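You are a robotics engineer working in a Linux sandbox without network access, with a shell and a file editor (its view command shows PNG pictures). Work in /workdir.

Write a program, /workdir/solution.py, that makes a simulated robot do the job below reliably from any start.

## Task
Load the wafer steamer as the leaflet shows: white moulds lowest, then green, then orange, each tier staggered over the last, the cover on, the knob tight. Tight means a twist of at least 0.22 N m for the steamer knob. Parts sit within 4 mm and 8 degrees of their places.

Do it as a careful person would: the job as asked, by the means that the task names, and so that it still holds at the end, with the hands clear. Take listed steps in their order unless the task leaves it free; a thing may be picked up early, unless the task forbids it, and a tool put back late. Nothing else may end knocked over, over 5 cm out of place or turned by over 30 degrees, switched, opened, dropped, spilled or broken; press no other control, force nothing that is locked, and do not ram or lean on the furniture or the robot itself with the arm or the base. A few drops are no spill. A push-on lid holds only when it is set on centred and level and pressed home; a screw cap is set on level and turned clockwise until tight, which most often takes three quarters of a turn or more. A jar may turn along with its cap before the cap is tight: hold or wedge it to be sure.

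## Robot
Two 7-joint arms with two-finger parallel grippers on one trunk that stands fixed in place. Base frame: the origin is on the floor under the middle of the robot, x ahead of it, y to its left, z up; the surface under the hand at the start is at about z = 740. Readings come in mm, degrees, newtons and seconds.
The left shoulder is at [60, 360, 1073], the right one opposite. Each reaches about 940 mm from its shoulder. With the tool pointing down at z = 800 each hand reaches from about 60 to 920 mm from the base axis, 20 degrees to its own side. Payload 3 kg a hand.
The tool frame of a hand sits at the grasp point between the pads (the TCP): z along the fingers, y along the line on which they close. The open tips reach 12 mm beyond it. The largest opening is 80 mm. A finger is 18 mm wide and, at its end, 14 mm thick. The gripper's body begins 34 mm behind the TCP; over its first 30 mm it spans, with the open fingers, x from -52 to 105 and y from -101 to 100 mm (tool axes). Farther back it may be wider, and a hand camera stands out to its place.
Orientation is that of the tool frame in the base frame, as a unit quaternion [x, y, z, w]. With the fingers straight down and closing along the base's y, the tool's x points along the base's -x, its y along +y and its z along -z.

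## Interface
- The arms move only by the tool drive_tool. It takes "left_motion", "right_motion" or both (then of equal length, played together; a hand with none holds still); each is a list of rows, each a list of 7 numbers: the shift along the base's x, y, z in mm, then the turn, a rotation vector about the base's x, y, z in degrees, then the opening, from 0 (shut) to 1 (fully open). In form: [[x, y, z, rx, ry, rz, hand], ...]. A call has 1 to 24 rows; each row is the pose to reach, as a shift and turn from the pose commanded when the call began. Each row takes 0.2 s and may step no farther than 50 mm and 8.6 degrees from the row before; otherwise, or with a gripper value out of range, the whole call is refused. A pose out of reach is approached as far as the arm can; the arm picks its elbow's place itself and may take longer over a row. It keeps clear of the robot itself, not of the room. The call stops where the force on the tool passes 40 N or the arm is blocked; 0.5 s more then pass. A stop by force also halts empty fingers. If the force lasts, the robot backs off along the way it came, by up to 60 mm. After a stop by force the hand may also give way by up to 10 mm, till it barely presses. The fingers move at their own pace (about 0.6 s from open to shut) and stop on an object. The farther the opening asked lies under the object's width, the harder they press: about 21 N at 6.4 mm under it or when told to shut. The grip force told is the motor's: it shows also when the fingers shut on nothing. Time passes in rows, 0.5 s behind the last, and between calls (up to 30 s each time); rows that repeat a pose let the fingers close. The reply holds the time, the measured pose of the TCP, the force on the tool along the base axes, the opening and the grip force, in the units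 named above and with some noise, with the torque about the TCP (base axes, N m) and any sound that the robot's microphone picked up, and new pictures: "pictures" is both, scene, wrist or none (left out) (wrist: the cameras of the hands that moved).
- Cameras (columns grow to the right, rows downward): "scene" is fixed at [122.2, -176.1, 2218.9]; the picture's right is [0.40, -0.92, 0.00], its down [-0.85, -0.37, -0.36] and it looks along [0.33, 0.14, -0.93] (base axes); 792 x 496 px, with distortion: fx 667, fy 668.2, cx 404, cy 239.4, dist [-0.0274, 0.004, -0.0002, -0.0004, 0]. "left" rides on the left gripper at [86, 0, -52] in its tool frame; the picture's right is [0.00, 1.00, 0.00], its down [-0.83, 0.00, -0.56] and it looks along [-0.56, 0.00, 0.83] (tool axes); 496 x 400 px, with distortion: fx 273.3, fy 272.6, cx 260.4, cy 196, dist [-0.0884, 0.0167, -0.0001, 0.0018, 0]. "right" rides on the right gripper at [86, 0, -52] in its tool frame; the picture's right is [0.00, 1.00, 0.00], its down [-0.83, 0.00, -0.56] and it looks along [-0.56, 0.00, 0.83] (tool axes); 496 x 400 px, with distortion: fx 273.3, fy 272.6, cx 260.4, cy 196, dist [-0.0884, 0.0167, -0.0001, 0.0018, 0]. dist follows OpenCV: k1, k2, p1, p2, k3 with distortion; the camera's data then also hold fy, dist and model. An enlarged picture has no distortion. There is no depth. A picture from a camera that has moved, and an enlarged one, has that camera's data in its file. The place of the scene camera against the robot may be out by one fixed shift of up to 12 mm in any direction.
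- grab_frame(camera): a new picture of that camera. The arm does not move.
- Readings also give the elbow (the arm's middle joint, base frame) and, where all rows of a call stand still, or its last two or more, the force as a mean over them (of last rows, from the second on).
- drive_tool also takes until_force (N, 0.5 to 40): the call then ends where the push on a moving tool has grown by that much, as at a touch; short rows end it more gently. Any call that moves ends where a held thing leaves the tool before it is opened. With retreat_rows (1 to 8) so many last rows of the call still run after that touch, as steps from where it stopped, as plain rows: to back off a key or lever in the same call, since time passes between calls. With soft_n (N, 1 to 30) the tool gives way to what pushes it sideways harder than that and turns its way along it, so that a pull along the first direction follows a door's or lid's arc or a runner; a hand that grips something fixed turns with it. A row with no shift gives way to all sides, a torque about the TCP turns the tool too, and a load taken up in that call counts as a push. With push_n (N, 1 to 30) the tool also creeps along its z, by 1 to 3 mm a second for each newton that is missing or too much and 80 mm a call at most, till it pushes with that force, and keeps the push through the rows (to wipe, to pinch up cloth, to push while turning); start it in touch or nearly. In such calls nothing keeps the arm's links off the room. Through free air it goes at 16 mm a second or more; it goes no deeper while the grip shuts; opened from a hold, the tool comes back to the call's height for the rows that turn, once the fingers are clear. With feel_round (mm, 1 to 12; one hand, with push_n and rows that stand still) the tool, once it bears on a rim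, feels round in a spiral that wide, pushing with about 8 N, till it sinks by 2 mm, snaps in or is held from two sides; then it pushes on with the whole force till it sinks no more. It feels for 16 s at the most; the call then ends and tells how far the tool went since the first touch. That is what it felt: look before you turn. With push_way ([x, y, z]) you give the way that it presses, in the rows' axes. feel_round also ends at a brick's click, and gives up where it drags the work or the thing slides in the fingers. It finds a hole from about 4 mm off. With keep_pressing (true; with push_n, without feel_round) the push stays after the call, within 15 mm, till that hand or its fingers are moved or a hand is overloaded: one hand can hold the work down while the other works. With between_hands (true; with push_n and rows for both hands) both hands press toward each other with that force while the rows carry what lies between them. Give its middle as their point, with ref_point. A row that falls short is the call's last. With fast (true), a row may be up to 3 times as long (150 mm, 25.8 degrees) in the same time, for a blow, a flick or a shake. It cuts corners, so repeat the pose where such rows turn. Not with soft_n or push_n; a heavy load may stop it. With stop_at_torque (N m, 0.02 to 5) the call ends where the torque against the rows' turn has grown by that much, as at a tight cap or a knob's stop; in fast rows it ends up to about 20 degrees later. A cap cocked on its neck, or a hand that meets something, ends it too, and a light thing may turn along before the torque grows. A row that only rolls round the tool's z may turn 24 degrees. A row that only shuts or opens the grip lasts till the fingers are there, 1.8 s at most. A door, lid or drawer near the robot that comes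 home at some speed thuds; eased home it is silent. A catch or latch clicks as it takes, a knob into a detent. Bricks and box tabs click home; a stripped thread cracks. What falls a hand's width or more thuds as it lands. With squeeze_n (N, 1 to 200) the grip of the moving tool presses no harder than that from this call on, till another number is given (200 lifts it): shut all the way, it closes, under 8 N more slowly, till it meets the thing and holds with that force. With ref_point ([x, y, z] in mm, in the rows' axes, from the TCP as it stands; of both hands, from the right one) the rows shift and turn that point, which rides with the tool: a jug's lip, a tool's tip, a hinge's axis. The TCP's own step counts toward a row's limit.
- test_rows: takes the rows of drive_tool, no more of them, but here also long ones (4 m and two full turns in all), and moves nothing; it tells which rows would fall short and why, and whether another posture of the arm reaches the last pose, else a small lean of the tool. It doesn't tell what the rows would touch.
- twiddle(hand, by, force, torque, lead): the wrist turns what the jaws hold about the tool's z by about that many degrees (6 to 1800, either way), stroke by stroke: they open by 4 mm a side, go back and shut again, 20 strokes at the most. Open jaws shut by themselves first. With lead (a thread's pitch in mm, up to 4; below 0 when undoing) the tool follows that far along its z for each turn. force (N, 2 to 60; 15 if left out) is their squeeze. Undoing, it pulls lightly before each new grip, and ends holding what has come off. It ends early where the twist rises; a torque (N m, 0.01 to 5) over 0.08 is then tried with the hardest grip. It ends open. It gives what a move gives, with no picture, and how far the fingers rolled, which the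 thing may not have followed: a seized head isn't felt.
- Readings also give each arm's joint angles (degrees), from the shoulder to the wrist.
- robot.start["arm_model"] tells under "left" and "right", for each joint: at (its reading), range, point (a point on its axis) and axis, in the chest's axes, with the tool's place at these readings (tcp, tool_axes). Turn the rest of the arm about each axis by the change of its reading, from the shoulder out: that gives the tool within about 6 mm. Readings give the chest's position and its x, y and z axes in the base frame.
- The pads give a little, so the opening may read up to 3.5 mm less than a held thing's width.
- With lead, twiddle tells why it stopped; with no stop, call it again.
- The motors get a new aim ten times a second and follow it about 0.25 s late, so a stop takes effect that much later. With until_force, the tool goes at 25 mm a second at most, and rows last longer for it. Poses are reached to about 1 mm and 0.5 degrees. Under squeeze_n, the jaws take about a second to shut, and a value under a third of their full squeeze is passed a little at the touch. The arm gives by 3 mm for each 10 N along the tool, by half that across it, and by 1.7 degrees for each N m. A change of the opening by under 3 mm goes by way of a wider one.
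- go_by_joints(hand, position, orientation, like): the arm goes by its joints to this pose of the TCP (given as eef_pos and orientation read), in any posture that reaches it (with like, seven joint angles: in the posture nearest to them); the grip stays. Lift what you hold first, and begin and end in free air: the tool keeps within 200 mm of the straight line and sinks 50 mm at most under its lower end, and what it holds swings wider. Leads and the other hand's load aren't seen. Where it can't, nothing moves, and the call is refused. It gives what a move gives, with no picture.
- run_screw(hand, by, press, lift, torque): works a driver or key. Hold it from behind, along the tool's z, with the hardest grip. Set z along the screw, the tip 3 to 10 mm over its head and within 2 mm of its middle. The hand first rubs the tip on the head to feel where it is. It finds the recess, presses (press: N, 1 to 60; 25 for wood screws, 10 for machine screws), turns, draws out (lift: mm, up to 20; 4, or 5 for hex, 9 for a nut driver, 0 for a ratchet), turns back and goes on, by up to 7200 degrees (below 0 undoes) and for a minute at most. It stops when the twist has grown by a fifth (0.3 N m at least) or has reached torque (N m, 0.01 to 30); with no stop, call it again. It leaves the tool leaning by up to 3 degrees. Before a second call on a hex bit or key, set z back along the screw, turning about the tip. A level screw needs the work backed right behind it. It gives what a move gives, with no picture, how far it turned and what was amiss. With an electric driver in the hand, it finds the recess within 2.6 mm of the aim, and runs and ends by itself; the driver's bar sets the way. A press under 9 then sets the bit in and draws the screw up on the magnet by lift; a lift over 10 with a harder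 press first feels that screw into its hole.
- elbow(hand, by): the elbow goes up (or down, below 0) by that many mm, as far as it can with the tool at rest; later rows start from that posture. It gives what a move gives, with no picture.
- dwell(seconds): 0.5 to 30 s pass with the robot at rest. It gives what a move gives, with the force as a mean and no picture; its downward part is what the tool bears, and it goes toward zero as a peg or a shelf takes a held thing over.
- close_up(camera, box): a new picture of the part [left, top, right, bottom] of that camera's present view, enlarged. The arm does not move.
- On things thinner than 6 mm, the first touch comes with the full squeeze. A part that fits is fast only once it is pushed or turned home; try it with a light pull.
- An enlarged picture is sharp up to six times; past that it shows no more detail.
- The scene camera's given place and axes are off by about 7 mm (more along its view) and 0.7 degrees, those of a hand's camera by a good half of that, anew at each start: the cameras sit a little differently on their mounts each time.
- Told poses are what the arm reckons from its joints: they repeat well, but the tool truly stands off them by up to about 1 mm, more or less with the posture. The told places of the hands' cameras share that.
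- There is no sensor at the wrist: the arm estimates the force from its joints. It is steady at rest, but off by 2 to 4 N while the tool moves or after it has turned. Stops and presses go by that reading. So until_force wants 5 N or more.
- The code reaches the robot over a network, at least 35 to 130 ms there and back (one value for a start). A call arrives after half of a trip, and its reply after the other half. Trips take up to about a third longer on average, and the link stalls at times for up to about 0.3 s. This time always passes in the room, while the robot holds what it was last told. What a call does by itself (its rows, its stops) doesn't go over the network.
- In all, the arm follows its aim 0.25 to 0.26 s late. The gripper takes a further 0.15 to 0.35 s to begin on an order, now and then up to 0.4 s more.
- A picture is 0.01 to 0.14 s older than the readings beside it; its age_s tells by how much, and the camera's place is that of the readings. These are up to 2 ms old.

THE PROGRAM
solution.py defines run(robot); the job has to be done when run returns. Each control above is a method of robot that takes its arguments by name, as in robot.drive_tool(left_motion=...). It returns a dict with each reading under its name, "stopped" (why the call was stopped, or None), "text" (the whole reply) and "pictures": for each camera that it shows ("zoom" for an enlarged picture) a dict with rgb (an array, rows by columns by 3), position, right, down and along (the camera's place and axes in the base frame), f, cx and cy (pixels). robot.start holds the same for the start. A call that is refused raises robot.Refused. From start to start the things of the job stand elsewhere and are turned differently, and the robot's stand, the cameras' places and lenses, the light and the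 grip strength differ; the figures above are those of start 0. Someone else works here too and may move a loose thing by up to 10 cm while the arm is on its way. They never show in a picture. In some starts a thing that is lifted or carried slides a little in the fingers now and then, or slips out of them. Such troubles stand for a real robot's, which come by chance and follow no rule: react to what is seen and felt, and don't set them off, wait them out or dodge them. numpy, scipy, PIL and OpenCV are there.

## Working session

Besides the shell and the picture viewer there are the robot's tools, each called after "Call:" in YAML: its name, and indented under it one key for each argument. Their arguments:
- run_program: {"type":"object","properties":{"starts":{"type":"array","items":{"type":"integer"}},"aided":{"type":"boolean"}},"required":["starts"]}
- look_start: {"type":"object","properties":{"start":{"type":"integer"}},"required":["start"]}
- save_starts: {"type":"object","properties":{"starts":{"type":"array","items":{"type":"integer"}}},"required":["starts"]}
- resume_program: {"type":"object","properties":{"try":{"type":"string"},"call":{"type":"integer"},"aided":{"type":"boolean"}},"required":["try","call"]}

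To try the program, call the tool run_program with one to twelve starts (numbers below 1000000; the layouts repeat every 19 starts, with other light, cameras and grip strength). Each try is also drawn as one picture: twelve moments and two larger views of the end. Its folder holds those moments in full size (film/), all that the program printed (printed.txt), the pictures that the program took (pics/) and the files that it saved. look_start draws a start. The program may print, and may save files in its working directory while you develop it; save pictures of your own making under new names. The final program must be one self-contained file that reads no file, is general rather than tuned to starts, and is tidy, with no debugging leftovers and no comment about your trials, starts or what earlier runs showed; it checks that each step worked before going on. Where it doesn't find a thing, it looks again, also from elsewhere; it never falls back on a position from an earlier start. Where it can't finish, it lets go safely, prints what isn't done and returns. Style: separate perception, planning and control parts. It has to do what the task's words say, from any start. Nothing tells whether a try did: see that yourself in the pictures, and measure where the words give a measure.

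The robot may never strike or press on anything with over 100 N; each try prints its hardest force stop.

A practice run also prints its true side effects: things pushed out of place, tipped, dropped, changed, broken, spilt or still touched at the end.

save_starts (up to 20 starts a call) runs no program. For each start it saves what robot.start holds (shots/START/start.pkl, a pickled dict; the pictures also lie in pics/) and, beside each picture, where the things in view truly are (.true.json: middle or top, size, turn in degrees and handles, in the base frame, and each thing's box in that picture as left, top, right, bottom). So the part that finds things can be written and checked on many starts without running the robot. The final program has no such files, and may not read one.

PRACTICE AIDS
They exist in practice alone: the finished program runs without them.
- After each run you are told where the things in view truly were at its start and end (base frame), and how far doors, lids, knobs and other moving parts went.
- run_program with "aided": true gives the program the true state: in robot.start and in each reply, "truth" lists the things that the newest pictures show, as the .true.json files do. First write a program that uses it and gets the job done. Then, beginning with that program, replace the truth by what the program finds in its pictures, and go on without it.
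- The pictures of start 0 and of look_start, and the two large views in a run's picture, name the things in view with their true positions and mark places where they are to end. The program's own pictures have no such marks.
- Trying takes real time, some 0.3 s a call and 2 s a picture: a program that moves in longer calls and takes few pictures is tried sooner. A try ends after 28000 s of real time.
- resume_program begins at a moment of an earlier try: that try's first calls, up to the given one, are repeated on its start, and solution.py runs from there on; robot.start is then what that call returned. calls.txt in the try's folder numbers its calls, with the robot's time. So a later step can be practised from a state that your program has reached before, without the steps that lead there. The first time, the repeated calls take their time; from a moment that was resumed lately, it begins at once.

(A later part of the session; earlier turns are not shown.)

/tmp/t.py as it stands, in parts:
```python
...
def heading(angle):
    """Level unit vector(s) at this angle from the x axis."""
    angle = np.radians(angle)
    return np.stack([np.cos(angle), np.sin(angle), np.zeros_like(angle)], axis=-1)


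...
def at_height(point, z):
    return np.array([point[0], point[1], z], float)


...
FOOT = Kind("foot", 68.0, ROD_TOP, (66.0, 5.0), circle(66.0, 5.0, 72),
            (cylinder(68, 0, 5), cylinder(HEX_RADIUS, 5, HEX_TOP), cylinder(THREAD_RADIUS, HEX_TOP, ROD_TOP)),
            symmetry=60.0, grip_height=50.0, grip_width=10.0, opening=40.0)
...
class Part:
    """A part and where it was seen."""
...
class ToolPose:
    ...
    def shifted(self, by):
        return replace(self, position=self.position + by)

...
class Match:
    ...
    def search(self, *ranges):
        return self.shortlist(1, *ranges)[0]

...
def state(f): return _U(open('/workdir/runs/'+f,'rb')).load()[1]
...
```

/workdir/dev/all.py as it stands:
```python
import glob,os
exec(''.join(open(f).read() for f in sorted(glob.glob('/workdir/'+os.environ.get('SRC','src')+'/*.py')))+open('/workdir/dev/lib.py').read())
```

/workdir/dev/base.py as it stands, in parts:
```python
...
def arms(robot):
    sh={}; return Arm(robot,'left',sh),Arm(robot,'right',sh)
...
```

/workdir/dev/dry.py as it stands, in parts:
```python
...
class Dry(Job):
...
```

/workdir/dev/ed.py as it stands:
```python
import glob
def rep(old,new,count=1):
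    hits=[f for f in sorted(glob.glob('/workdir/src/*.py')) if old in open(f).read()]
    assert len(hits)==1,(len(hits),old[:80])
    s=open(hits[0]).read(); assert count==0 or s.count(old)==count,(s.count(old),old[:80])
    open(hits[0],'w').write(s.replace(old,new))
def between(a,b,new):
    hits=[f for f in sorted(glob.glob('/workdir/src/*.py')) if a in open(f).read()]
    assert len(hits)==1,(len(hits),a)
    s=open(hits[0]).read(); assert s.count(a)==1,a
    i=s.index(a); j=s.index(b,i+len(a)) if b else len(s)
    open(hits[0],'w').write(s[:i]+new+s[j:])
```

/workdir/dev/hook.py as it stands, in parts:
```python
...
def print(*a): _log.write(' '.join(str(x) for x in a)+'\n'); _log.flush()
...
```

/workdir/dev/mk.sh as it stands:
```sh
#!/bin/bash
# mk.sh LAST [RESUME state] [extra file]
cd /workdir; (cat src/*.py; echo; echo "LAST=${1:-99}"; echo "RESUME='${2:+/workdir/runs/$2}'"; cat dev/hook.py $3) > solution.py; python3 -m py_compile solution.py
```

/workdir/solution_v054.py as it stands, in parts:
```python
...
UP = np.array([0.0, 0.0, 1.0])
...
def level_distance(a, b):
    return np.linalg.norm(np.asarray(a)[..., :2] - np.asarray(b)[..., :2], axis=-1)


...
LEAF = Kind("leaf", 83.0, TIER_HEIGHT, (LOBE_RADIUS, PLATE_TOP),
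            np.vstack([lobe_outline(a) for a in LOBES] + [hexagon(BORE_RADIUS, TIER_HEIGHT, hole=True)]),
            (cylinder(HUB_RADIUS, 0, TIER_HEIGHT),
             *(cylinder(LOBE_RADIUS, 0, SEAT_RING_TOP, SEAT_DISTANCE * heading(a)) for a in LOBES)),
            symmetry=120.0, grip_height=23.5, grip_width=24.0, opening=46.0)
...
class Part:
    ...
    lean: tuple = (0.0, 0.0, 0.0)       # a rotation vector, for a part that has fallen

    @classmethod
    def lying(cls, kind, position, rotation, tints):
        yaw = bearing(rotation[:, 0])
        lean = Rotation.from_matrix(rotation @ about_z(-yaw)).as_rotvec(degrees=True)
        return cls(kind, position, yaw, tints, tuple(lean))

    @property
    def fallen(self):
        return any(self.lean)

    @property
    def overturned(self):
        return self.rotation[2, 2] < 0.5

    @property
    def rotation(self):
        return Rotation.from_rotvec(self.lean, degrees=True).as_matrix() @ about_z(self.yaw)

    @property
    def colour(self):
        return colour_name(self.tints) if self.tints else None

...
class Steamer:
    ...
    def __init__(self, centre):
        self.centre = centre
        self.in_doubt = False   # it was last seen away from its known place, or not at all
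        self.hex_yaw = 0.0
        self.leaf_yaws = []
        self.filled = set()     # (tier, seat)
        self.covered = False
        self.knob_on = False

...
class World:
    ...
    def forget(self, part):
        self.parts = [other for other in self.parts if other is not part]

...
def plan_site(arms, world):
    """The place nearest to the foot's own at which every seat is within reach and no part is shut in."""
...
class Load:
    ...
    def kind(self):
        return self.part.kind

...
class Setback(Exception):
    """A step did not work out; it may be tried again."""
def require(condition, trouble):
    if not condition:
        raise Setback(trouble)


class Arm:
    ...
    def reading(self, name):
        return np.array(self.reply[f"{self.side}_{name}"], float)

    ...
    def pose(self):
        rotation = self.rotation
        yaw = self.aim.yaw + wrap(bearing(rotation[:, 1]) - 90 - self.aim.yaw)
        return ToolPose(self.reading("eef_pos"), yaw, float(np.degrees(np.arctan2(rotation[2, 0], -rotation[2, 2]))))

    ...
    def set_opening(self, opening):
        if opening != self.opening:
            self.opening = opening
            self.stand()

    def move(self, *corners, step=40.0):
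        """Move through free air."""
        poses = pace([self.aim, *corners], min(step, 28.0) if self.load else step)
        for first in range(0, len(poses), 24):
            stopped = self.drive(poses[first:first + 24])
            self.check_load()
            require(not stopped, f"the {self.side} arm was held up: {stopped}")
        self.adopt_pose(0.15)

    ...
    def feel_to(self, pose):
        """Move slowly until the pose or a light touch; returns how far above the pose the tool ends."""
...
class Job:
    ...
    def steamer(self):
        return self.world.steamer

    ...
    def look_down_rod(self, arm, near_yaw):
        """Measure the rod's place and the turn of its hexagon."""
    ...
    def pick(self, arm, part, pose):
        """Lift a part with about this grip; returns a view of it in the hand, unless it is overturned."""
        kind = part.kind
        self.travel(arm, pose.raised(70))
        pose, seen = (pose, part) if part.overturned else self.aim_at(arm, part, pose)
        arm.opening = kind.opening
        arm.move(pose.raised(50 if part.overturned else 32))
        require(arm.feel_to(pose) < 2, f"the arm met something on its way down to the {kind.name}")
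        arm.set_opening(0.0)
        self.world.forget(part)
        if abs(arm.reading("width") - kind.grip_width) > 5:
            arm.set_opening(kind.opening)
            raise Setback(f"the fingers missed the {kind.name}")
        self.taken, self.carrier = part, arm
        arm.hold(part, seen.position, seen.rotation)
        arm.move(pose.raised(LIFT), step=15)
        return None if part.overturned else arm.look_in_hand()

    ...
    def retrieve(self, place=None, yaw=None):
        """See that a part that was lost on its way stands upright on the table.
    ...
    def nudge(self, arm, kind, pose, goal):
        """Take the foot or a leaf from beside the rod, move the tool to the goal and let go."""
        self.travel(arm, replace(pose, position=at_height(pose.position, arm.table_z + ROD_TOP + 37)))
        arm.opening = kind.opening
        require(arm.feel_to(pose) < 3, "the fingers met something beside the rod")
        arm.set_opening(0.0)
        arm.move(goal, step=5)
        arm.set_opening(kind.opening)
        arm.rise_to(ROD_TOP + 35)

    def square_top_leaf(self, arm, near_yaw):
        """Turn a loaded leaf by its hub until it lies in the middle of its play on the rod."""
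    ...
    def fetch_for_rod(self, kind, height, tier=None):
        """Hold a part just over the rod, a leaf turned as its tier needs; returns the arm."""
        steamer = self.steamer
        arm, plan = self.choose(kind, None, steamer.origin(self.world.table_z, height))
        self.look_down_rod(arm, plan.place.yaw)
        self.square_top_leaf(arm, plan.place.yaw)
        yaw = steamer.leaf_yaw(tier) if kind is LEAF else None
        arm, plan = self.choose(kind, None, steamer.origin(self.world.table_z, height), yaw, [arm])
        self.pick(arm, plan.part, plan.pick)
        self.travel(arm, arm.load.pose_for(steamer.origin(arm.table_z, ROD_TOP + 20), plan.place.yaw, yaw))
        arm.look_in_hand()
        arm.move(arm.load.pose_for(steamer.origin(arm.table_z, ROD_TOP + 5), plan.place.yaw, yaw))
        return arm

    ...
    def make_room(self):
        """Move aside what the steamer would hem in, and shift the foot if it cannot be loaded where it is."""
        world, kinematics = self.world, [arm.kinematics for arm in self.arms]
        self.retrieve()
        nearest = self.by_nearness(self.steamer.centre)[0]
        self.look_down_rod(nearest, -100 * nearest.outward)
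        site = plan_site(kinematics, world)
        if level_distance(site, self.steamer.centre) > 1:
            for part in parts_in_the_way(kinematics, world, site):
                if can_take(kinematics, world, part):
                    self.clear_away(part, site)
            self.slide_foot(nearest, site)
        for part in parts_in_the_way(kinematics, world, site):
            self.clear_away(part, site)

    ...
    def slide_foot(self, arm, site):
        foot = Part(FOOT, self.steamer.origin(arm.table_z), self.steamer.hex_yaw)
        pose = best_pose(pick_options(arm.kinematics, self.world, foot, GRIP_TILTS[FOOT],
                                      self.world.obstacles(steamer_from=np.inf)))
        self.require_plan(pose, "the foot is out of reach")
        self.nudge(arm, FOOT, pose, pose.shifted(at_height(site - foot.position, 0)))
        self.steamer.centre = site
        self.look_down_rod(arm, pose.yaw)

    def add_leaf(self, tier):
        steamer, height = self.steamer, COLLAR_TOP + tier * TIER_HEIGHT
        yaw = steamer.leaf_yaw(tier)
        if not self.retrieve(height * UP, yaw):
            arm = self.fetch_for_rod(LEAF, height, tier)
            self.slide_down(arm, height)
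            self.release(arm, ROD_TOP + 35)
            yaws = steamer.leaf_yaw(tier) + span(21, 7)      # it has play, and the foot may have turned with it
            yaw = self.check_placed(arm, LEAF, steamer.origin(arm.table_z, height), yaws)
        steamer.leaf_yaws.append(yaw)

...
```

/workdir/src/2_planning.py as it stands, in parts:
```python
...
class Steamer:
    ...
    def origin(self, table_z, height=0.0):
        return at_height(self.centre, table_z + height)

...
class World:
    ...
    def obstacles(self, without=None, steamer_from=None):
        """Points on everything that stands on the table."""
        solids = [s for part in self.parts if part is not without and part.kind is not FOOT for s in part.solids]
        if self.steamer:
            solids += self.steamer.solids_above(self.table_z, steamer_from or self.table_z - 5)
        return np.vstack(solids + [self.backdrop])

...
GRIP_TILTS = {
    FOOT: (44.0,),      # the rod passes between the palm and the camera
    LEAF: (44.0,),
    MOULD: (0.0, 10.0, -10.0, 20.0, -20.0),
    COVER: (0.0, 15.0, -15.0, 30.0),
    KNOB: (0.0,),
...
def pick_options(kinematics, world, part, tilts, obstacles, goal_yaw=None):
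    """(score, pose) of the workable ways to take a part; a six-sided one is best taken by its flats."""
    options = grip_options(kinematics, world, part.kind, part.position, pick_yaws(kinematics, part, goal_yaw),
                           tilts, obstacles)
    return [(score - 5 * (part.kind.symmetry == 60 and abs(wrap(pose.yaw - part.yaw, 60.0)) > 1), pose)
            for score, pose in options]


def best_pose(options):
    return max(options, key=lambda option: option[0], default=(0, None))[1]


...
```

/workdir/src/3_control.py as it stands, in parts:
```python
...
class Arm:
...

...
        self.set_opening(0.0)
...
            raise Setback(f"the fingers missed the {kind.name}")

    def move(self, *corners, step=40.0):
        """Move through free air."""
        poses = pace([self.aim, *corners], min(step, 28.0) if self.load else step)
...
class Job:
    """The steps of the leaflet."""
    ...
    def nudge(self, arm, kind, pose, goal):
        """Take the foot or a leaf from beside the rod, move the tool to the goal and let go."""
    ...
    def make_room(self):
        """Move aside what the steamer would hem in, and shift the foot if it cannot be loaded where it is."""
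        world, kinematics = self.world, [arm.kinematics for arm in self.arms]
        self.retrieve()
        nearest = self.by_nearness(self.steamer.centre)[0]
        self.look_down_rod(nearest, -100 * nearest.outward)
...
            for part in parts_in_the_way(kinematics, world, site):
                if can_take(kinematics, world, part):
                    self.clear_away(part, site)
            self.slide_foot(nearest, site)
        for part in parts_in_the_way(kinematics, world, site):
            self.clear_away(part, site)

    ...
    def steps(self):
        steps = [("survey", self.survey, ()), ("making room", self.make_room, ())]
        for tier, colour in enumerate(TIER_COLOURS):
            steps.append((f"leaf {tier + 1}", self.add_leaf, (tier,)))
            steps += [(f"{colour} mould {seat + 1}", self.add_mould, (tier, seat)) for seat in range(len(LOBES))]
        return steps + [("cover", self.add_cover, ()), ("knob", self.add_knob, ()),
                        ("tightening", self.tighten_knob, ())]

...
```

```bash
cd /workdir && cat src/*.py | cmp - solution_v054.py && cat > /tmp/e.py <<'E'
exec(open('/workdir/dev/ed.py').read())
rep('''        self.centre = centre
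        self.in_doubt = False   # it was last seen away from its known place, or not at all
''','''        self.centre = centre
        self.site = centre      # where there is room to load it
        self.in_doubt = False   # it was last seen away from its known place, or not at all
''')
rep('''    @property
    def skew(self):
''','''    @property
    def off_site(self):
        """Whether the bare foot stands elsewhere than where room was made for it."""
        return not self.leaf_yaws and level_distance(self.centre, self.site) > 12

    @property
    def skew(self):
''')
rep('''        require(arm.feel_to(pose) < 3, "the fingers met something beside the rod")
        arm.set_opening(0.0)
        arm.move(goal, step=5)
''','''        require(arm.feel_to(pose) < 3, "the fingers met something beside the rod")
        arm.grip(kind)
        arm.move(goal, step=5)
''')
rep('''        arm.set_opening(0.0)
        self.world.forget(part)
        if abs(arm.reading("width") - kind.grip_width) > 5:
            arm.set_opening(kind.opening)
            raise Setback(f"the fingers missed the {kind.name}")
''','''        self.world.forget(part)
        arm.grip(kind)
''')
rep('''    def move(self, *corners, step=40.0):
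''','''    def grip(self, kind):
        self.set_opening(0.0)
        if abs(self.reading("width") - kind.grip_width) > 5:
            self.set_opening(kind.opening)
            raise Setback(f"the fingers missed the {kind.name}")

    def move(self, *corners, step=40.0):
''')
rep('''        self.look_down_rod(arm, plan.place.yaw)
        self.square_top_leaf(arm, plan.place.yaw)
''','''        self.look_down_rod(arm, plan.place.yaw)
        require(not steamer.off_site, "the foot is no longer where it was")
        self.square_top_leaf(arm, plan.place.yaw)
''')
rep('''        site = plan_site(kinematics, world)
        if level_distance(site, self.steamer.centre) > 1:
''','''        site = self.steamer.site = plan_site(kinematics, world)
        if self.steamer.off_site:
''')
rep('''        self.look_down_rod(arm, pose.yaw)

''','''        self.look_down_rod(arm, pose.yaw)
        require(not self.steamer.off_site, "the foot has not come to its site")

''')
rep('''        if not self.retrieve(height * UP, yaw):
            arm = self.fetch_for_rod(LEAF, height, tier)
''','''        if not self.retrieve(height * UP, yaw):
            if steamer.off_site:
                self.make_room()
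            arm = self.fetch_for_rod(LEAF, height, tier)
''')
E
python3 /tmp/e.py && cat src/*.py | diff solution_v054.py - | grep -c '^[<>]'; grep -h -B1 -A3 "until_force" /dev/null; for f in runs/05[1-3]_*/log.txt runs/04[4-9]_*/log.txt; do grep -c . $f >/dev/null; done; ls runs/0{4,5}*/state1.pkl | awk -F'start|/' '{print $3%19, $0}' | sort -n | awk '{a[$1]=$2} END{for(k in a) print k,a[k]}' | sort -n
```

```text
27
0 runs/041_start513/state1.pkl
1 runs/053_start552/state1.pkl
2 runs/041_start515/state1.pkl
3 runs/041_start516/state1.pkl
4 runs/041_start403/state1.pkl
5 runs/041_start518/state1.pkl
7 runs/053_start558/state1.pkl
8 runs/053_start540/state1.pkl
9 runs/053_start560/state1.pkl
10 runs/056_start580/state1.pkl
11 runs/051_start543/state1.pkl
12 runs/051_start544/state1.pkl
13 runs/056_start583/state1.pkl
14 runs/051_start546/state1.pkl
15 runs/053_start566/state1.pkl
16 runs/056_start586/state1.pkl
17 runs/041_start511/state1.pkl
18 runs/041_start512/state1.pkl
```

```bash
cd /workdir && cat > /tmp/w.py <<'E'
import glob,re
for f in sorted(glob.glob('runs/0[3-5]*/log.txt')):
    L=open(f).read().split('\n')
    for i,l in enumerate(L[1:-2],1):
        m=re.search(r' w([\d.]+)/([\d.]+)',l); p=re.search(r' w([\d.]+)/([\d.]+)',L[i-1])
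        if m and p and 'until_force' in L[i-1] and float(m[2])>10 and float(p[2])<2 and 'HOLD' not in L[i+1] and round(float(p[1])) in (40,46):
            n=re.search(r' w([\d.]+)/([\d.]+)',L[i+1])
            if n and float(n[2])>10: print(f.split('/')[1],'open',round(float(p[1])),'z',l.split(']')[0].split(',')[-1],'w',m[1],end=' | ')
E
python3 /tmp/w.py
```

```text
033_start41 open 40 z 794.1 w 9.9 | 034_start3 open 40 z 794.5 w 9.9 | 036_start402 open 40 z 794.9 w 9.8 | 037_start405 open 46 z 820.2 w 22.1 | 038_start31 open 46 z 861.0 w 24.8 | 039_start405 open 46 z 829.3 w 22.1 | 041_start505 open 46 z 827.1 w 24.8 | 041_start516 open 40 z 794.8 w 9.9 | 051_start543 open 46 z 828.4 w 24.2 | 051_start543 open 46 z 828.1 w 22.9 | 051_start543 open 46 z 828.0 w 22.7 | 051_start543 open 46 z 828.3 w 22.0 | 051_start543 open 46 z 828.5 w 22.2 | 051_start543 open 46 z 827.7 w 22.0 | 053_start560 open 40 z 795.6 w 9.9 | 056_start583 open 40 z 794.2 w 9.9 | 
```

```bash
cd /workdir && cat > dev/dryfoot.py <<'E'
import sys
args=sys.argv[1:]; sys.argv=sys.argv[:1]
exec(open('/workdir/dev/dry.py').read())
def case(c):
    f,d,a=c
    j=Dry(Rb); j.ev=[]; j.spare=99; j.world=state(f+'/state1.pkl').world; w=j.world; w.failed_poses=[]; w.leeway=0.
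    q=j.steamer.centre+d*heading(float(a))
    if level_distance(w.backdrop,q).min()<68+5 or any(o.kind is not FOOT and level_distance(q,o.position)-68-o.kind.radius<0 for o in w.parts): return None
    j.steamer.centre=j.steamer.site=q; j.steamer.hex_yaw=float((a*7)%60-30); t=time.time()
    for name,act,ar in j.steps()[1:-1]:
        w.leeway=0.
        try:
            for n in range(3):
                try: act(*ar); break
                except Setback:
                    j.ev.append('retry')
                    if n==2: raise
        except Setback as e:
            return f'{c} FAIL {name}: {e} foot{q[:2].round()} now{j.steamer.centre[:2].round()} back{w.backdrop[:,0].min():.0f} {j.ev}'
    return f'{c} ok foot{q[:2].round()} {time.time()-t:.0f}s {" ".join(j.ev)}'
if __name__=='__main__':
    cs=eval(args[0])
    with Pool(2) as p:
        for o in p.imap_unordered(case,cs):
            if o: print(o,flush=True)
E
timeout 420 python3 dev/dryfoot.py "[('056_start583',60,80)]+[(f,d,a) for f in ('056_start583','041_start516','053_start560','051_start546','051_start544','056_start580') for d,a in ((95,0),(55,0),(90,-50),(55,-60),(90,50),(60,-100),(95,95))]"
```

```text
('056_start583', 55, -60) ok foot[799.  -6.] 12s r:cover[ 707. -165.] slide47
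('056_start583', 60, 80) ok foot[782. 101.] 16s slide30 r:mould[ 631. -383.]
('056_start583', 60, -100) ok foot[762. -17.] 13s r:cover[ 707. -165.] l:knob[612.  20.] slide30
('056_start583', 95, 95) ok foot[764. 136.] 16s l:leaf[740. 291.] r:mould[ 631. -383.]
('041_start516', 55, 0) ok foot[858. 139.] 12s l:knob[683. 147.] slide80 l:mould[ 671. -256.]
('041_start516', 55, -60) ok foot[830.  92.] 15s l:knob[683. 147.] slide80 l:mould[ 671. -256.]
('041_start516', 90, 50) ok foot[861. 208.] 25s l:knob[683. 147.] l:leaf[784. 370.] slide80 l:mould[ 671. -256.] r:mould[ 546. -377.] r:mould[ 826. -281.]
('053_start560', 55, 0) ok foot[815. 124.] 23s slide80 l:knob[899. 156.] r:mould[ 915. -247.]
('053_start560', 55, -60) ok foot[787.  77.] 23s l:knob[899. 156.] slide47 r:mould[ 915. -247.]
('053_start560', 60, -100) ok foot[749.  65.] 25s l:mould[632. 128.] r:mould[676. -24.] l:knob[899. 156.] slide30 r:mould[ 915. -247.] l:knob[900. 180.]
('051_start546', 55, 0) ok foot[792.  94.] 11s slide30
('051_start544', 95, 0) ok foot[799. -43.] 16s slide80
('051_start546', 90, 50) ok foot[795. 163.] 17s l:leaf[730. 305.] slide30 r:mould[ 852. -255.]
('051_start544', 55, -60) ok foot[732. -90.] 14s r:cover[ 798. -245.]
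('051_start544', 55, 0) ok foot[759. -43.] 14s slide30
('056_start580', 95, 0) ok foot[749.  53.] 12s slide30
('051_start544', 60, -100) ok foot[ 694. -102.] 14s r:mould[ 639. -181.]
('056_start580', 55, 0) ok foot[709.  53.] 13s 
('056_start580', 90, -50) ok foot[712. -15.] 13s r:cover[ 749. -181.]
('056_start580', 55, -60) ok foot[681.   6.] 15s 
('056_start580', 60, -100) ok foot[643.  -6.] 15s 
```

```bash
cd /workdir && cat > dev/e11.py <<'E'
_staged=[]
_slide=Job.slide_foot
def _stage(job,to):
    s=job.steamer; keep=(s.centre,s.site); arm=job.arms[0]
    foot=Part(FOOT,s.origin(arm.table_z),s.hex_yaw); to=at_height(to,foot.position[2])
    opts=pick_options(arm.kinematics,job.world,replace(foot,position=to),GRIP_TILTS[FOOT],job.world.obstacles(steamer_from=np.inf))
    goal=best_pose(opts)
    print('STAGE',s.centre,'->',to)
    job.nudge(arm,FOOT,goal.shifted(foot.position-to),goal); print('STAGED')
def _s(job,arm,site):
    if 'A' not in _staged: _staged.append('A'); _stage(job,(786,97))
    print('SLIDE',job.steamer.centre,'->',site); _slide(job,arm,site)
Job.slide_foot=_s
_leaf=Job.add_leaf
def _l(job,tier):
    if 'B' not in _staged: _staged.append('B'); _stage(job,(795,60))
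    _leaf(job,tier)
Job.add_leaf=_l
_sq=Job.square_top_leaf
def _q(job,*a):
    if 'C' not in _staged: _staged.append('C'); _stage(job,(790,110))
    _sq(job,*a)
Job.square_top_leaf=_q
E
dev/mk.sh 6 056_start583/state1.pkl dev/e11.py
```

```text
(no output)
```

Call:
resume_program:
  try: "056_start583"
  call: 38

```text
start 583: the program ran to its end; ended at 572 s after 231 calls; force stops 0; side effects: none; picture: runs/057_start583/film.png
truly, at the start (base frame, mm): steamer foot middle [776.0, 38.0, 810.0], turned -175.0 degrees; steamer leaf middle [539.0, 246.0, 756.0], turned -83.0 degrees; white sago mould middle [526.0, -54.0, 749.0], turned -82.0 degrees; white sago mould middle [486.0, -416.0, 749.0], turned -170.0 degrees; white sago mould middle [480.0, -300.0, 749.0], turned -99.0 degrees; steamer leaf middle [733.0, 281.0, 756.0], turned -39.0 degrees; green sago mould middle [547.0, -170.0, 749.0], turned 124.0 degrees; green sago mould middle [663.0, -303.0, 749.0], turned 67.0 degrees; green sago mould middle [639.0, -485.0, 749.0], turned -15.0 degrees; steamer leaf middle [725.0, 499.0, 756.0], turned -81.0 degrees; orange sago mould middle [577.0, -298.0, 749.0], turned 6.0 degrees; orange sago mould middle [851.0, -305.0, 749.0], turned -126.0 degrees; orange sago mould middle [631.0, -384.0, 749.0], turned -7.0 degrees; drip cover middle [707.0, -164.0, 751.0], turned -90.0 degrees; steamer knob middle [612.0, 20.0, 750.0], turned 151.0 degrees
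truly, at the end (base frame, mm): steamer foot middle [762.0, 120.0, 810.0], turned -175.0 degrees; steamer leaf middle [539.0, 246.0, 756.0], turned -83.0 degrees; white sago mould middle [807.0, 97.0, 770.0], turned -81.0 degrees; white sago mould middle [721.0, 91.0, 770.0], turned 0.0 degrees; white sago mould middle [758.0, 170.0, 770.0], turned -69.0 degrees; steamer leaf middle [752.0, 112.0, 774.0], turned -55.0 degrees; green sago mould middle [547.0, -170.0, 749.0], turned 124.0 degrees; green sago mould middle [663.0, -303.0, 749.0], turned 67.0 degrees; green sago mould middle [639.0, -485.0, 749.0], turned -15.0 degrees; steamer leaf middle [725.0, 499.0, 756.0], turned -81.0 degrees; orange sago mould middle [577.0, -298.0, 749.0], turned 6.0 degrees; orange sago mould middle [631.0, -384.0, 749.0], turned -7.0 degrees; drip cover middle [707.0, -164.0, 751.0], turned -90.0 degrees; steamer knob middle [520.0, 99.0, 750.0], turned 150.0 degrees; leaflet middle [975.0, 60.0, 873.0], turned -87.0 degrees
```

```bash
cd /workdir && cat src/*.py > solution.py && grep -v "^  #\|^  FIT\|^  HOLD" runs/057_start583/log.txt | cut -c1-200; grep "stopped" runs/057_start583/log.txt | cut -c1-90; python3 -m py_compile solution.py; awk 'length>120' solution.py | wc -l; diff solution_v054.py solution.py
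```

```text
STEP 1 making room after call 0 real 0 cpu 1
STAGE [775.88  38.54 738.9 ] -> [786.    97.   738.42]
STAGED
SLIDE [775.88  38.54 738.9 ] -> [733.    57.79 738.9 ]
making room: the fingers missed the foot
SLIDE [786.21  97.15 739.04] -> [758.   107.36 739.04]
STEP 2 leaf 1 after call 49 real 111 cpu 7
STAGE [757.88 106.71 738.94] -> [795.    60.   738.42]
STAGED
leaf 1: the foot is no longer where it was
SLIDE [795.55  60.51 739.1 ] -> [752.02  78.23 739.1 ]
STAGE [752.4   78.11 739.01] -> [790.   110.   738.42]
STAGED
leaf 1: nothing bears the leaf
  PERCHED 25 leaf 31s [] explained 8
leaf 1: the foot is no longer where it was
SLIDE [789.91 110.09 738.98] -> [761.53 119.8  738.98]
STEP 3 white mould 1 after call 174 real 442 cpu 62
STEP 4 white mould 2 after call 192 real 483 cpu 65
STEP 5 white mould 3 after call 211 real 523 cpu 67
END after call 231 real 567
  #15 121.9 l [521.4,98.7,756.5] F[-0.8,0.7,1.1] Tz0.14 w33.7/21.9 q[29,35,1,118,-1,42,0] 
  #108 316.2 l [739.5,277.6,767.9] F[-0.4,-0.2,-0.6] Tz-0.12 w24.4/21.8 q[18,49,-5,96,-65,
  #141 406.9 l [720.4,319.7,765.5] F[-0.8,-0.3,0.8] Tz-0.07 w23.8/22.3 q[-21,50,27,98,-32,
  #171 463.7 l [762.4,122.0,785.6] F[-0.4,-1.7,0.0] Tz0.06 w24.4/22.0 q[4,60,9,72,44,58,61
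0
896a897
>         self.site = centre      # where there is room to load it
917a919,923
>     def off_site(self):
>         """Whether the bare foot stands elsewhere than where room was made for it."""
>         return not self.leaf_yaws and level_distance(self.centre, self.site) > 12
> 
>     @property
1566a1573,1578
>     def grip(self, kind):
>         self.set_opening(0.0)
>         if abs(self.reading("width") - kind.grip_width) > 5:
>             self.set_opening(kind.opening)
>             raise Setback(f"the fingers missed the {kind.name}")
> 
1898d1909
<         arm.set_opening(0.0)
1900,1902c1911
<         if abs(arm.reading("width") - kind.grip_width) > 5:
<             arm.set_opening(kind.opening)
<             raise Setback(f"the fingers missed the {kind.name}")
---
>         arm.grip(kind)
2026c2035
<         arm.set_opening(0.0)
---
>         arm.grip(kind)
2048a2058
>         require(not steamer.off_site, "the foot is no longer where it was")
2099,2100c2109,2110
<         site = plan_site(kinematics, world)
<         if level_distance(site, self.steamer.centre) > 1:
---
>         site = self.steamer.site = plan_site(kinematics, world)
>         if self.steamer.off_site:
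2121a2132
>         require(not self.steamer.off_site, "the foot has not come to its site")
2126a2138,2139
>             if steamer.off_site:
>                 self.make_room()
```

```bash
cd /workdir && cat src/*.py > solution.py && cp solution.py solution_v058.py && python3 -m py_compile solution.py && grep -c "pickle\|open(\|development" solution.py; tail -12 solution.py; pgrep -fa "python|memmon" | head
```

```text
0


def run(robot):
    job = Job(robot)
    steps = job.steps()
    while steps and job.attempt(*steps[0]):
        steps.pop(0)
    job.attempt("clearing the hands", job.finish, ())
    if steps:
        print("Not done:", ", ".join(name for name, _, _ in steps))
    else:
        print("The steamer is loaded and its knob is tight.")
```

Call:
run_program:
  starts: [588,589,590,591,592,593,594,595,596,597]

```text
start 588: the program ran to its end; ended at 834 s after 345 calls; force stops 0; side effects: none; picture: runs/058_start588/film.png
truly, at the start (base frame, mm): steamer foot middle [632.0, 25.0, 810.0], turned -87.0 degrees; steamer leaf middle [538.0, 248.0, 756.0], turned -80.0 degrees; white sago mould middle [776.0, 96.0, 749.0], turned 45.0 degrees; white sago mould middle [601.0, -216.0, 749.0], turned 100.0 degrees; white sago mould middle [501.0, -272.0, 749.0], turned -79.0 degrees; steamer leaf middle [734.0, 264.0, 756.0], turned -36.0 degrees; green sago mould middle [476.0, -62.0, 749.0], turned 6.0 degrees; green sago mould middle [604.0, -127.0, 749.0], turned -85.0 degrees; green sago mould middle [692.0, -372.0, 749.0], turned -110.0 degrees; steamer leaf middle [629.0, 475.0, 756.0], turned 169.0 degrees; orange sago mould middle [638.0, -468.0, 749.0], turned 27.0 degrees; orange sago mould middle [502.0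, -424.0, 749.0], turned -118.0 degrees; orange sago mould middle [577.0, -340.0, 749.0], turned -83.0 degrees; drip cover middle [755.0, -178.0, 751.0], turned -86.0 degrees; steamer knob middle [490.0, 35.0, 750.0], turned -32.0 degrees
truly, at the end (base frame, mm): steamer foot middle [635.0, 23.0, 810.0], turned -88.0 degrees; steamer leaf middle [623.0, 23.0, 806.0], turned -88.0 degrees; white sago mould middle [686.0, 25.0, 770.0], turned 23.0 degrees; white sago mould middle [609.0, 66.0, 770.0], turned 149.0 degrees; white sago mould middle [611.0, -20.0, 770.0], turned -41.0 degrees; steamer leaf middle [630.0, 12.0, 774.0], turned -28.0 degrees; green sago mould middle [586.0, 22.0, 802.0], turned -35.0 degrees; green sago mould middle [660.0, 68.0, 802.0], turned -76.0 degrees; green sago mould middle [662.0, -19.0, 802.0], turned -111.0 degrees; steamer leaf middle [629.0, 34.0, 838.0], turned -149.0 degrees; orange sago mould middle [609.0, 66.0, 834.0], turned 26.0 degrees; orange sago mould middle [686.0, 24.0, 834.0], turned -119.0 degrees; orange sago mould middle [612.0, -19.0, 834.0], turned -154.0 degrees; drip cover middle [635.0, 24.0, 859.0], turned -81.0 degrees; steamer knob middle [635.0, 23.0, 880.0], turned -66.0 degrees
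The knob went 19 degrees past the cover; its last twist read 0.36 N m.
The steamer is loaded and its knob is tight.

start 589: the program ran to its end; ended at 831 s after 339 calls; force stops 0; side effects: none; picture: runs/058_start589/film.png
truly, at the start (base frame, mm): steamer foot middle [686.0, -14.0, 810.0], turned 162.0 degrees; steamer leaf middle [513.0, 178.0, 756.0], turned 170.0 degrees; white sago mould middle [540.0, -9.0, 749.0], turned 2.0 degrees; white sago mould middle [706.0, -394.0, 749.0], turned 3.0 degrees; white sago mould middle [474.0, -316.0, 749.0], turned -93.0 degrees; steamer leaf middle [724.0, 195.0, 756.0], turned -46.0 degrees; green sago mould middle [495.0, -103.0, 749.0], turned -178.0 degrees; green sago mould middle [589.0, -181.0, 749.0], turned -89.0 degrees; green sago mould middle [665.0, -494.0, 749.0], turned -113.0 degrees; steamer leaf middle [680.0, 469.0, 756.0], turned 17.0 degrees; orange sago mould middle [561.0, -287.0, 749.0], turned 53.0 degrees; orange sago mould middle [507.0, -412.0, 749.0], turned -97.0 degrees; orange sago mould middle [563.0, -552.0, 749.0], turned 130.0 degrees; drip cover middle [727.0, -209.0, 751.0], turned -92.0 degrees; steamer knob middle [463.0, -30.0, 750.0], turned 90.0 degrees
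truly, at the end (base frame, mm): steamer foot middle [688.0, -12.0, 810.0], turned 161.0 degrees; steamer leaf middle [683.0, -24.0, 774.0], turned -19.0 degrees; white sago mould middle [737.0, -4.0, 770.0], turned -29.0 degrees; white sago mould middle [655.0, 26.0, 770.0], turned 33.0 degrees; white sago mould middle [671.0, -60.0, 770.0], turned -166.0 degrees; steamer leaf middle [675.0, -15.0, 806.0], turned -79.0 degrees; green sago mould middle [638.0, -21.0, 802.0], turned 171.0 degrees; green sago mould middle [705.0, 35.0, 802.0], turned -78.0 degrees; green sago mould middle [720.0, -50.0, 802.0], turned -114.0 degrees; steamer leaf middle [684.0, -24.0, 838.0], turned -19.0 degrees; drip cover middle [687.0, -12.0, 859.0], turned -93.0 degrees; steamer knob middle [688.0, -12.0, 880.0], turned 57.0 degrees
The knob went 17 degrees past the cover; its last twist read 0.30 N m.
The steamer is loaded and its knob is tight.

start 590: the program ran to its end; ended at 872 s after 363 calls; force stops 0; side effects: none; picture: runs/058_start590/film.png
truly, at the start (base frame, mm): steamer foot middle [586.0, -61.0, 810.0], turned -100.0 degrees; steamer leaf middle [487.0, 144.0, 756.0], turned -80.0 degrees; white sago mould middle [442.0, -2.0, 749.0], turned 127.0 degrees; white sago mould middle [747.0, -454.0, 749.0], turned 69.0 degrees; white sago mould middle [438.0, -279.0, 749.0], turned -128.0 degrees; steamer leaf middle [681.0, 160.0, 756.0], turned -46.0 degrees; green sago mould middle [428.0, -191.0, 749.0], turned -81.0 degrees; green sago mould middle [539.0, -190.0, 749.0], turned -73.0 degrees; green sago mould middle [616.0, -572.0, 749.0], turned 77.0 degrees; steamer leaf middle [527.0, 416.0, 756.0], turned 155.0 degrees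; orange sago mould middle [639.0, -430.0, 749.0], turned -146.0 degrees; orange sago mould middle [536.0, -541.0, 749.0], turned 163.0 degrees; orange sago mould middle [443.0, -419.0, 749.0], turned -131.0 degrees; drip cover middle [693.0, -254.0, 751.0], turned -92.0 degrees; steamer knob middle [729.0, -94.0, 750.0], turned -130.0 degrees
truly, at the end (base frame, mm): steamer foot middle [584.0, -62.0, 810.0], turned -102.0 degrees; steamer leaf middle [580.0, -50.0, 774.0], turned -162.0 degrees; white sago mould middle [569.0, -14.0, 770.0], turned -175.0 degrees; white sago mould middle [634.0, -72.0, 770.0], turned 66.0 degrees; white sago mould middle [550.0, -100.0, 770.0], turned -100.0 degrees; steamer leaf middle [572.0, -60.0, 806.0], turned -102.0 degrees; green sago mould middle [535.0, -52.0, 802.0], turned -84.0 degrees; green sago mould middle [617.0, -25.0, 802.0], turned -85.0 degrees; green sago mould middle [599.0, -110.0, 802.0], turned 75.0 degrees; steamer leaf middle [596.0, -65.0, 838.0], turned 77.0 degrees; orange sago mould middle [633.0, -73.0, 834.0], turned -133.0 degrees; drip cover middle [584.0, -62.0, 859.0], turned -94.0 degrees; steamer knob middle [584.0, -62.0, 880.0], turned -98.0 degrees
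white mould 2: the fingers missed the mould
The knob went 19 degrees past the cover; its last twist read 0.32 N m.
The steamer is loaded and its knob is tight.

start 591: the program ran to its end; ended at 837 s after 348 calls; force stops 0; side effects: none; picture: runs/058_start591/film.png
truly, at the start (base frame, mm): steamer foot middle [605.0, 150.0, 810.0], turned -90.0 degrees; steamer leaf middle [484.0, 329.0, 756.0], turned -82.0 degrees; white sago mould middle [448.0, 106.0, 749.0], turned -115.0 degrees; white sago mould middle [679.0, -192.0, 749.0], turned 78.0 degrees; white sago mould middle [474.0, -148.0, 749.0], turned -93.0 degrees; steamer leaf middle [671.0, 346.0, 756.0], turned -45.0 degrees; green sago mould middle [499.0, -245.0, 749.0], turned 98.0 degrees; green sago mould middle [731.0, 114.0, 749.0], turned 57.0 degrees; green sago mould middle [396.0, -249.0, 749.0], turned -134.0 degrees; steamer leaf middle [606.0, 611.0, 756.0], turned -28.0 degrees; orange sago mould middle [493.0, 6.0, 749.0], turned 16.0 degrees; orange sago mould middle [746.0, -277.0, 749.0], turned -63.0 degrees; orange sago mould middle [529.0, -330.0, 749.0], turned 90.0 degrees; drip cover middle [666.0, -45.0, 751.0], turned -87.0 degrees; steamer knob middle [461.0, 200.0, 750.0], turned -129.0 degrees; leaflet middle [914.0, 147.0, 873.0], turned -98.0 degrees
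truly, at the end (base frame, mm): steamer foot middle [606.0, 152.0, 810.0], turned -91.0 degrees; steamer leaf middle [594.0, 153.0, 806.0], turned -91.0 degrees; white sago mould middle [583.0, 198.0, 770.0], turned -76.0 degrees; white sago mould middle [579.0, 110.0, 770.0], turned -163.0 degrees; white sago mould middle [657.0, 151.0, 770.0], turned -95.0 degrees; steamer leaf middle [600.0, 142.0, 774.0], turned -32.0 degrees; green sago mould middle [631.0, 108.0, 802.0], turned 96.0 degrees; green sago mould middle [633.0, 195.0, 802.0], turned 56.0 degrees; green sago mould middle [556.0, 153.0, 802.0], turned -135.0 degrees; steamer leaf middle [600.0, 142.0, 838.0], turned -31.0 degrees; orange sago mould middle [581.0, 110.0, 834.0], turned -85.0 degrees; orange sago mould middle [582.0, 197.0, 834.0], turned -65.0 degrees; drip cover middle [607.0, 152.0, 859.0], turned -89.0 degrees; steamer knob middle [606.0, 152.0, 880.0], turned -165.0 degrees
making room: the fingers missed the knob
The knob went 19 degrees past the cover; its last twist read 0.37 N m.
The steamer is loaded and its knob is tight.

start 592: the program ran to its end; ended at 1163 s after 496 calls; force stops 0; side effects: none; picture: runs/058_start592/film.png
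truly, at the start (base frame, mm): steamer foot middle [805.0, 136.0, 810.0], turned 13.0 degrees; steamer leaf middle [599.0, 309.0, 756.0], turned -85.0 degrees; white sago mould middle [521.0, 23.0, 749.0], turned -172.0 degrees; white sago mould middle [545.0, -376.0, 749.0], turned -179.0 degrees; white sago mould middle [671.0, -256.0, 749.0], turned 17.0 degrees; steamer leaf middle [796.0, 368.0, 756.0], turned 86.0 degrees; green sago mould middle [548.0, -91.0, 749.0], turned 64.0 degrees; green sago mould middle [613.0, -1.0, 749.0], turned -5.0 degrees; green sago mould middle [824.0, -281.0, 749.0], turned 144.0 degrees; steamer leaf middle [812.0, 632.0, 756.0], turned -62.0 degrees; orange sago mould middle [608.0, -175.0, 749.0], turned 8.0 degrees; orange sago mould middle [574.0, -253.0, 749.0], turned -79.0 degrees; orange sago mould middle [630.0, -82.0, 749.0], turned 179.0 degrees; drip cover middle [778.0, -56.0, 751.0], turned -90.0 degrees; steamer knob middle [683.0, 147.0, 750.0], turned 120.0 degrees
truly, at the end (base frame, mm): steamer foot middle [768.0, 143.0, 810.0], turned 5.0 degrees; steamer leaf middle [758.0, 136.0, 774.0], turned -57.0 degrees; white sago mould middle [727.0, 115.0, 770.0], turned -41.0 degrees; white sago mould middle [765.0, 193.0, 770.0], turned -167.0 degrees; steamer leaf middle [757.0, 149.0, 806.0], turned -118.0 degrees; green sago mould middle [725.0, 167.0, 802.0], turned 18.0 degrees; steamer leaf middle [757.0, 137.0, 838.0], turned -60.0 degrees; drip cover middle [768.0, 144.0, 859.0], turned -120.0 degrees; steamer knob middle [768.0, 143.0, 880.0], turned 79.0 degrees
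leaf 1: the leaf left the fingers
leaf 2: the leaf stays askew on the rod
The knob went 17 degrees past the cover; its last twist read 0.47 N m.
The steamer is loaded and its knob is tight.

start 593: the program ran to its end; ended at 844 s after 354 calls; force stops 0; side effects: none; picture: runs/058_start593/film.png
truly, at the start (base frame, mm): steamer foot middle [666.0, 103.0, 810.0], turned -94.0 degrees; steamer leaf middle [538.0, 318.0, 756.0], turned 1.0 degrees; white sago mould middle [538.0, 38.0, 749.0], turned 63.0 degrees; white sago mould middle [567.0, -196.0, 749.0], turned -104.0 degrees; white sago mould middle [476.0, -213.0, 749.0], turned 73.0 degrees; steamer leaf middle [742.0, 317.0, 756.0], turned -56.0 degrees; green sago mould middle [494.0, -95.0, 749.0], turned -96.0 degrees; green sago mould middle [572.0, -62.0, 749.0], turned -167.0 degrees; green sago mould middle [766.0, -307.0, 749.0], turned -164.0 degrees; steamer leaf middle [562.0, 541.0, 756.0], turned 117.0 degrees; orange sago mould middle [545.0, -380.0, 749.0], turned -142.0 degrees; orange sago mould middle [655.0, -279.0, 749.0], turned 30.0 degrees; orange sago mould middle [662.0, -373.0, 749.0], turned -62.0 degrees; drip cover middle [735.0, -77.0, 751.0], turned -87.0 degrees; steamer knob middle [498.0, 175.0, 750.0], turned 11.0 degrees
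truly, at the end (base frame, mm): steamer foot middle [667.0, 104.0, 810.0], turned -98.0 degrees; white sago mould middle [716.0, 96.0, 770.0], turned 63.0 degrees; white sago mould middle [635.0, 65.0, 770.0], turned -53.0 degrees; white sago mould middle [648.0, 151.0, 770.0], turned 133.0 degrees; steamer leaf middle [654.0, 106.0, 806.0], turned -98.0 degrees; green sago mould middle [617.0, 112.0, 802.0], turned -97.0 degrees; green sago mould middle [698.0, 142.0, 802.0], turned -169.0 degrees; green sago mould middle [686.0, 57.0, 802.0], turned -166.0 degrees; steamer leaf middle [679.0, 102.0, 838.0], turned 81.0 degrees; drip cover middle [667.0, 104.0, 859.0], turned -89.0 degrees; steamer knob middle [667.0, 104.0, 880.0], turned -25.0 degrees
The knob went 18 degrees past the cover; its last twist read 0.46 N m.
The steamer is loaded and its knob is tight.

start 594: the program ran to its end; ended at 842 s after 353 calls; force stops 0; side effects: none; picture: runs/058_start594/film.png
truly, at the start (base frame, mm): steamer foot middle [553.0, 90.0, 810.0], turned -2.0 degrees; steamer leaf middle [445.0, 322.0, 756.0], turned -92.0 degrees; white sago mould middle [372.0, -49.0, 749.0], turned -89.0 degrees; white sago mould middle [692.0, -252.0, 749.0], turned -151.0 degrees; white sago mould middle [391.0, -162.0, 749.0], turned -37.0 degrees; steamer leaf middle [657.0, 292.0, 756.0], turned -49.0 degrees; green sago mould middle [480.0, -180.0, 749.0], turned -148.0 degrees; green sago mould middle [508.0, -55.0, 749.0], turned 4.0 degrees; green sago mould middle [605.0, -253.0, 749.0], turned -87.0 degrees; steamer leaf middle [602.0, 530.0, 756.0], turned -39.0 degrees; orange sago mould middle [471.0, -299.0, 749.0], turned -139.0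 degrees; orange sago mould middle [379.0, -363.0, 749.0], turned -99.0 degrees; orange sago mould middle [593.0, -389.0, 749.0], turned -41.0 degrees; drip cover middle [662.0, -92.0, 751.0], turned -85.0 degrees; steamer knob middle [444.0, 137.0, 750.0], turned -176.0 degrees; leaflet middle [885.0, 128.0, 873.0], turned -90.0 degrees
truly, at the end (base frame, mm): steamer foot middle [553.0, 92.0, 810.0], turned -6.0 degrees; white sago mould middle [547.0, 42.0, 770.0], turned -92.0 degrees; white sago mould middle [514.0, 123.0, 770.0], turned -115.0 degrees; white sago mould middle [599.0, 112.0, 770.0], turned -41.0 degrees; steamer leaf middle [542.0, 87.0, 806.0], turned -66.0 degrees; green sago mould middle [559.0, 142.0, 802.0], turned -132.0 degrees; green sago mould middle [508.0, 72.0, 802.0], turned 0.0 degrees; green sago mould middle [594.0, 63.0, 802.0], turned -91.0 degrees; steamer leaf middle [552.0, 80.0, 838.0], turned -6.0 degrees; orange sago mould middle [513.0, 122.0, 834.0], turned 97.0 degrees; orange sago mould middle [548.0, 42.0, 834.0], turned -2.0 degrees; orange sago mould middle [599.0, 112.0, 834.0], turned -45.0 degrees; drip cover middle [553.0, 92.0, 859.0], turned -88.0 degrees; steamer knob middle [553.0, 92.0, 880.0], turned 160.0 degrees
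The knob went 22 degrees past the cover; its last twist read 0.36 N m.
The steamer is loaded and its knob is tight.

start 595: the program ran to its end; ended at 832 s after 341 calls; force stops 0; side effects: none; picture: runs/058_start595/film.png
truly, at the start (base frame, mm): steamer foot middle [601.0, 40.0, 810.0], turned -109.0 degrees; steamer leaf middle [453.0, 256.0, 756.0], turned -136.0 degrees; white sago mould middle [446.0, -127.0, 749.0], turned 105.0 degrees; white sago mould middle [630.0, -303.0, 749.0], turned 30.0 degrees; white sago mould middle [532.0, -104.0, 749.0], turned 169.0 degrees; steamer leaf middle [677.0, 257.0, 756.0], turned -57.0 degrees; green sago mould middle [458.0, -2.0, 749.0], turned -16.0 degrees; green sago mould middle [472.0, -242.0, 749.0], turned 117.0 degrees; green sago mould middle [454.0, -440.0, 749.0], turned -110.0 degrees; steamer leaf middle [550.0, 473.0, 756.0], turned 178.0 degrees; orange sago mould middle [768.0, 28.0, 749.0], turned 91.0 degrees; orange sago mould middle [476.0, -354.0, 749.0], turned 115.0 degrees; orange sago mould middle [671.0, -433.0, 749.0], turned -3.0 degrees; drip cover middle [686.0, -162.0, 751.0], turned -93.0 degrees; steamer knob middle [435.0, 72.0, 750.0], turned -141.0 degrees
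truly, at the end (base frame, mm): steamer foot middle [601.0, 40.0, 810.0], turned -113.0 degrees; steamer leaf middle [590.0, 45.0, 806.0], turned -114.0 degrees; white sago mould middle [561.0, 10.0, 770.0], turned 98.0 degrees; white sago mould middle [647.0, 20.0, 770.0], turned 165.0 degrees; steamer leaf middle [591.0, 33.0, 774.0], turned -53.0 degrees; green sago mould middle [555.0, 61.0, 802.0], turned 62.0 degrees; green sago mould middle [641.0, 69.0, 802.0], turned 112.0 degrees; green sago mould middle [606.0, -10.0, 802.0], turned -125.0 degrees; steamer leaf middle [600.0, 52.0, 838.0], turned -174.0 degrees; orange sago mould middle [646.0, 20.0, 834.0], turned 46.0 degrees; orange sago mould middle [560.0, 11.0, 834.0], turned 131.0 degrees; orange sago mould middle [595.0, 90.0, 834.0], turned -8.0 degrees; drip cover middle [601.0, 41.0, 859.0], turned -98.0 degrees; steamer knob middle [601.0, 40.0, 880.0], turned 180.0 degrees
The knob went 22 degrees past the cover; its last twist read 0.46 N m.
The steamer is loaded and its knob is tight.

start 596: the program ran to its end; ended at 854 s after 351 calls; force stops 0; side effects: none; picture: runs/058_start596/film.png
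truly, at the start (base frame, mm): steamer foot middle [658.0, 108.0, 810.0], turned 1.0 degrees; steamer leaf middle [458.0, 314.0, 756.0], turned -90.0 degrees; white sago mould middle [449.0, 167.0, 749.0], turned -63.0 degrees; white sago mould middle [522.0, -407.0, 749.0], turned 54.0 degrees; white sago mould middle [464.0, -252.0, 749.0], turned -96.0 degrees; steamer leaf middle [671.0, 296.0, 756.0], turned -45.0 degrees; green sago mould middle [800.0, -312.0, 749.0], turned -6.0 degrees; green sago mould middle [517.0, 44.0, 749.0], turned 32.0 degrees; green sago mould middle [545.0, -113.0, 749.0], turned 81.0 degrees; steamer leaf middle [576.0, 549.0, 756.0], turned -68.0 degrees; orange sago mould middle [449.0, -51.0, 749.0], turned -174.0 degrees; orange sago mould middle [437.0, -389.0, 749.0], turned -9.0 degrees; orange sago mould middle [579.0, -306.0, 749.0], turned -106.0 degrees; drip cover middle [717.0, -73.0, 751.0], turned -92.0 degrees; steamer knob middle [445.0, 71.0, 750.0], turned 99.0 degrees
truly, at the end (base frame, mm): steamer foot middle [658.0, 107.0, 810.0], turned -4.0 degrees; steamer leaf middle [647.0, 115.0, 806.0], turned -124.0 degrees; white sago mould middle [662.0, 158.0, 770.0], turned -8.0 degrees; white sago mould middle [612.0, 86.0, 770.0], turned -150.0 degrees; white sago mould middle [700.0, 79.0, 770.0], turned -101.0 degrees; steamer leaf middle [646.0, 102.0, 774.0], turned -64.0 degrees; green sago mould middle [616.0, 136.0, 802.0], turned -12.0 degrees; green sago mould middle [654.0, 57.0, 802.0], turned -14.0 degrees; green sago mould middle [703.0, 129.0, 802.0], turned 105.0 degrees; steamer leaf middle [646.0, 102.0, 838.0], turned -65.0 degrees; orange sago mould middle [662.0, 158.0, 834.0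], turned -109.0 degrees; orange sago mould middle [699.0, 80.0, 834.0], turned -55.0 degrees; orange sago mould middle [612.0, 86.0, 834.0], turned -112.0 degrees; drip cover middle [657.0, 107.0, 859.0], turned -97.0 degrees; steamer knob middle [658.0, 107.0, 880.0], turned 60.0 degrees
white mould 3: the fingers missed the mould
The knob went 22 degrees past the cover; its last twist read 0.42 N m.
The steamer is loaded and its knob is tight.

start 597: the program ran to its end; ended at 823 s after 339 calls; force stops 0; side effects: none; picture: runs/058_start597/film.png
truly, at the start (base frame, mm): steamer foot middle [651.0, -52.0, 810.0], turned -103.0 degrees; steamer leaf middle [549.0, 169.0, 756.0], turned -86.0 degrees; white sago mould middle [796.0, -54.0, 749.0], turned 97.0 degrees; white sago mould middle [482.0, -233.0, 749.0], turned -171.0 degrees; white sago mould middle [487.0, -431.0, 749.0], turned 41.0 degrees; steamer leaf middle [765.0, 160.0, 756.0], turned 15.0 degrees; green sago mould middle [773.0, -534.0, 749.0], turned 26.0 degrees; green sago mould middle [595.0, -210.0, 749.0], turned -91.0 degrees; green sago mould middle [856.0, -413.0, 749.0], turned 170.0 degrees; steamer leaf middle [747.0, 415.0, 756.0], turned 50.0 degrees; orange sago mould middle [524.0, -133.0, 749.0], turned 3.0 degrees; orange sago mould middle [537.0, -324.0, 749.0], turned 74.0 degrees; orange sago mould middle [596.0, -585.0, 749.0], turned 137.0 degrees; drip cover middle [746.0, -268.0, 751.0], turned -86.0 degrees; steamer knob middle [490.0, 1.0, 750.0], turned -100.0 degrees
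truly, at the end (base frame, mm): steamer foot middle [652.0, -52.0, 810.0], turned -107.0 degrees; steamer leaf middle [664.0, -56.0, 774.0], turned 73.0 degrees; white sago mould middle [616.0, -86.0, 770.0], turned 133.0 degrees; white sago mould middle [700.0, -67.0, 770.0], turned 135.0 degrees; white sago mould middle [642.0, -3.0, 770.0], turned 97.0 degrees; steamer leaf middle [643.0, -60.0, 838.0], turned -47.0 degrees; green sago mould middle [605.0, -37.0, 802.0], turned 22.0 degrees; green sago mould middle [689.0, -18.0, 802.0], turned -95.0 degrees; green sago mould middle [664.0, -102.0, 802.0], turned -24.0 degrees; steamer leaf middle [655.0, -64.0, 806.0], turned 13.0 degrees; orange sago mould middle [640.0, -4.0, 834.0], turned -110.0 degrees; orange sago mould middle [615.0, -86.0, 834.0], turned 120.0 degrees; drip cover middle [653.0, -51.0, 859.0], turned -91.0 degrees; steamer knob middle [652.0, -52.0, 880.0], turned -139.0 degrees
The knob went 22 degrees past the cover; its last twist read 0.34 N m.
The steamer is loaded and its knob is tight.
```

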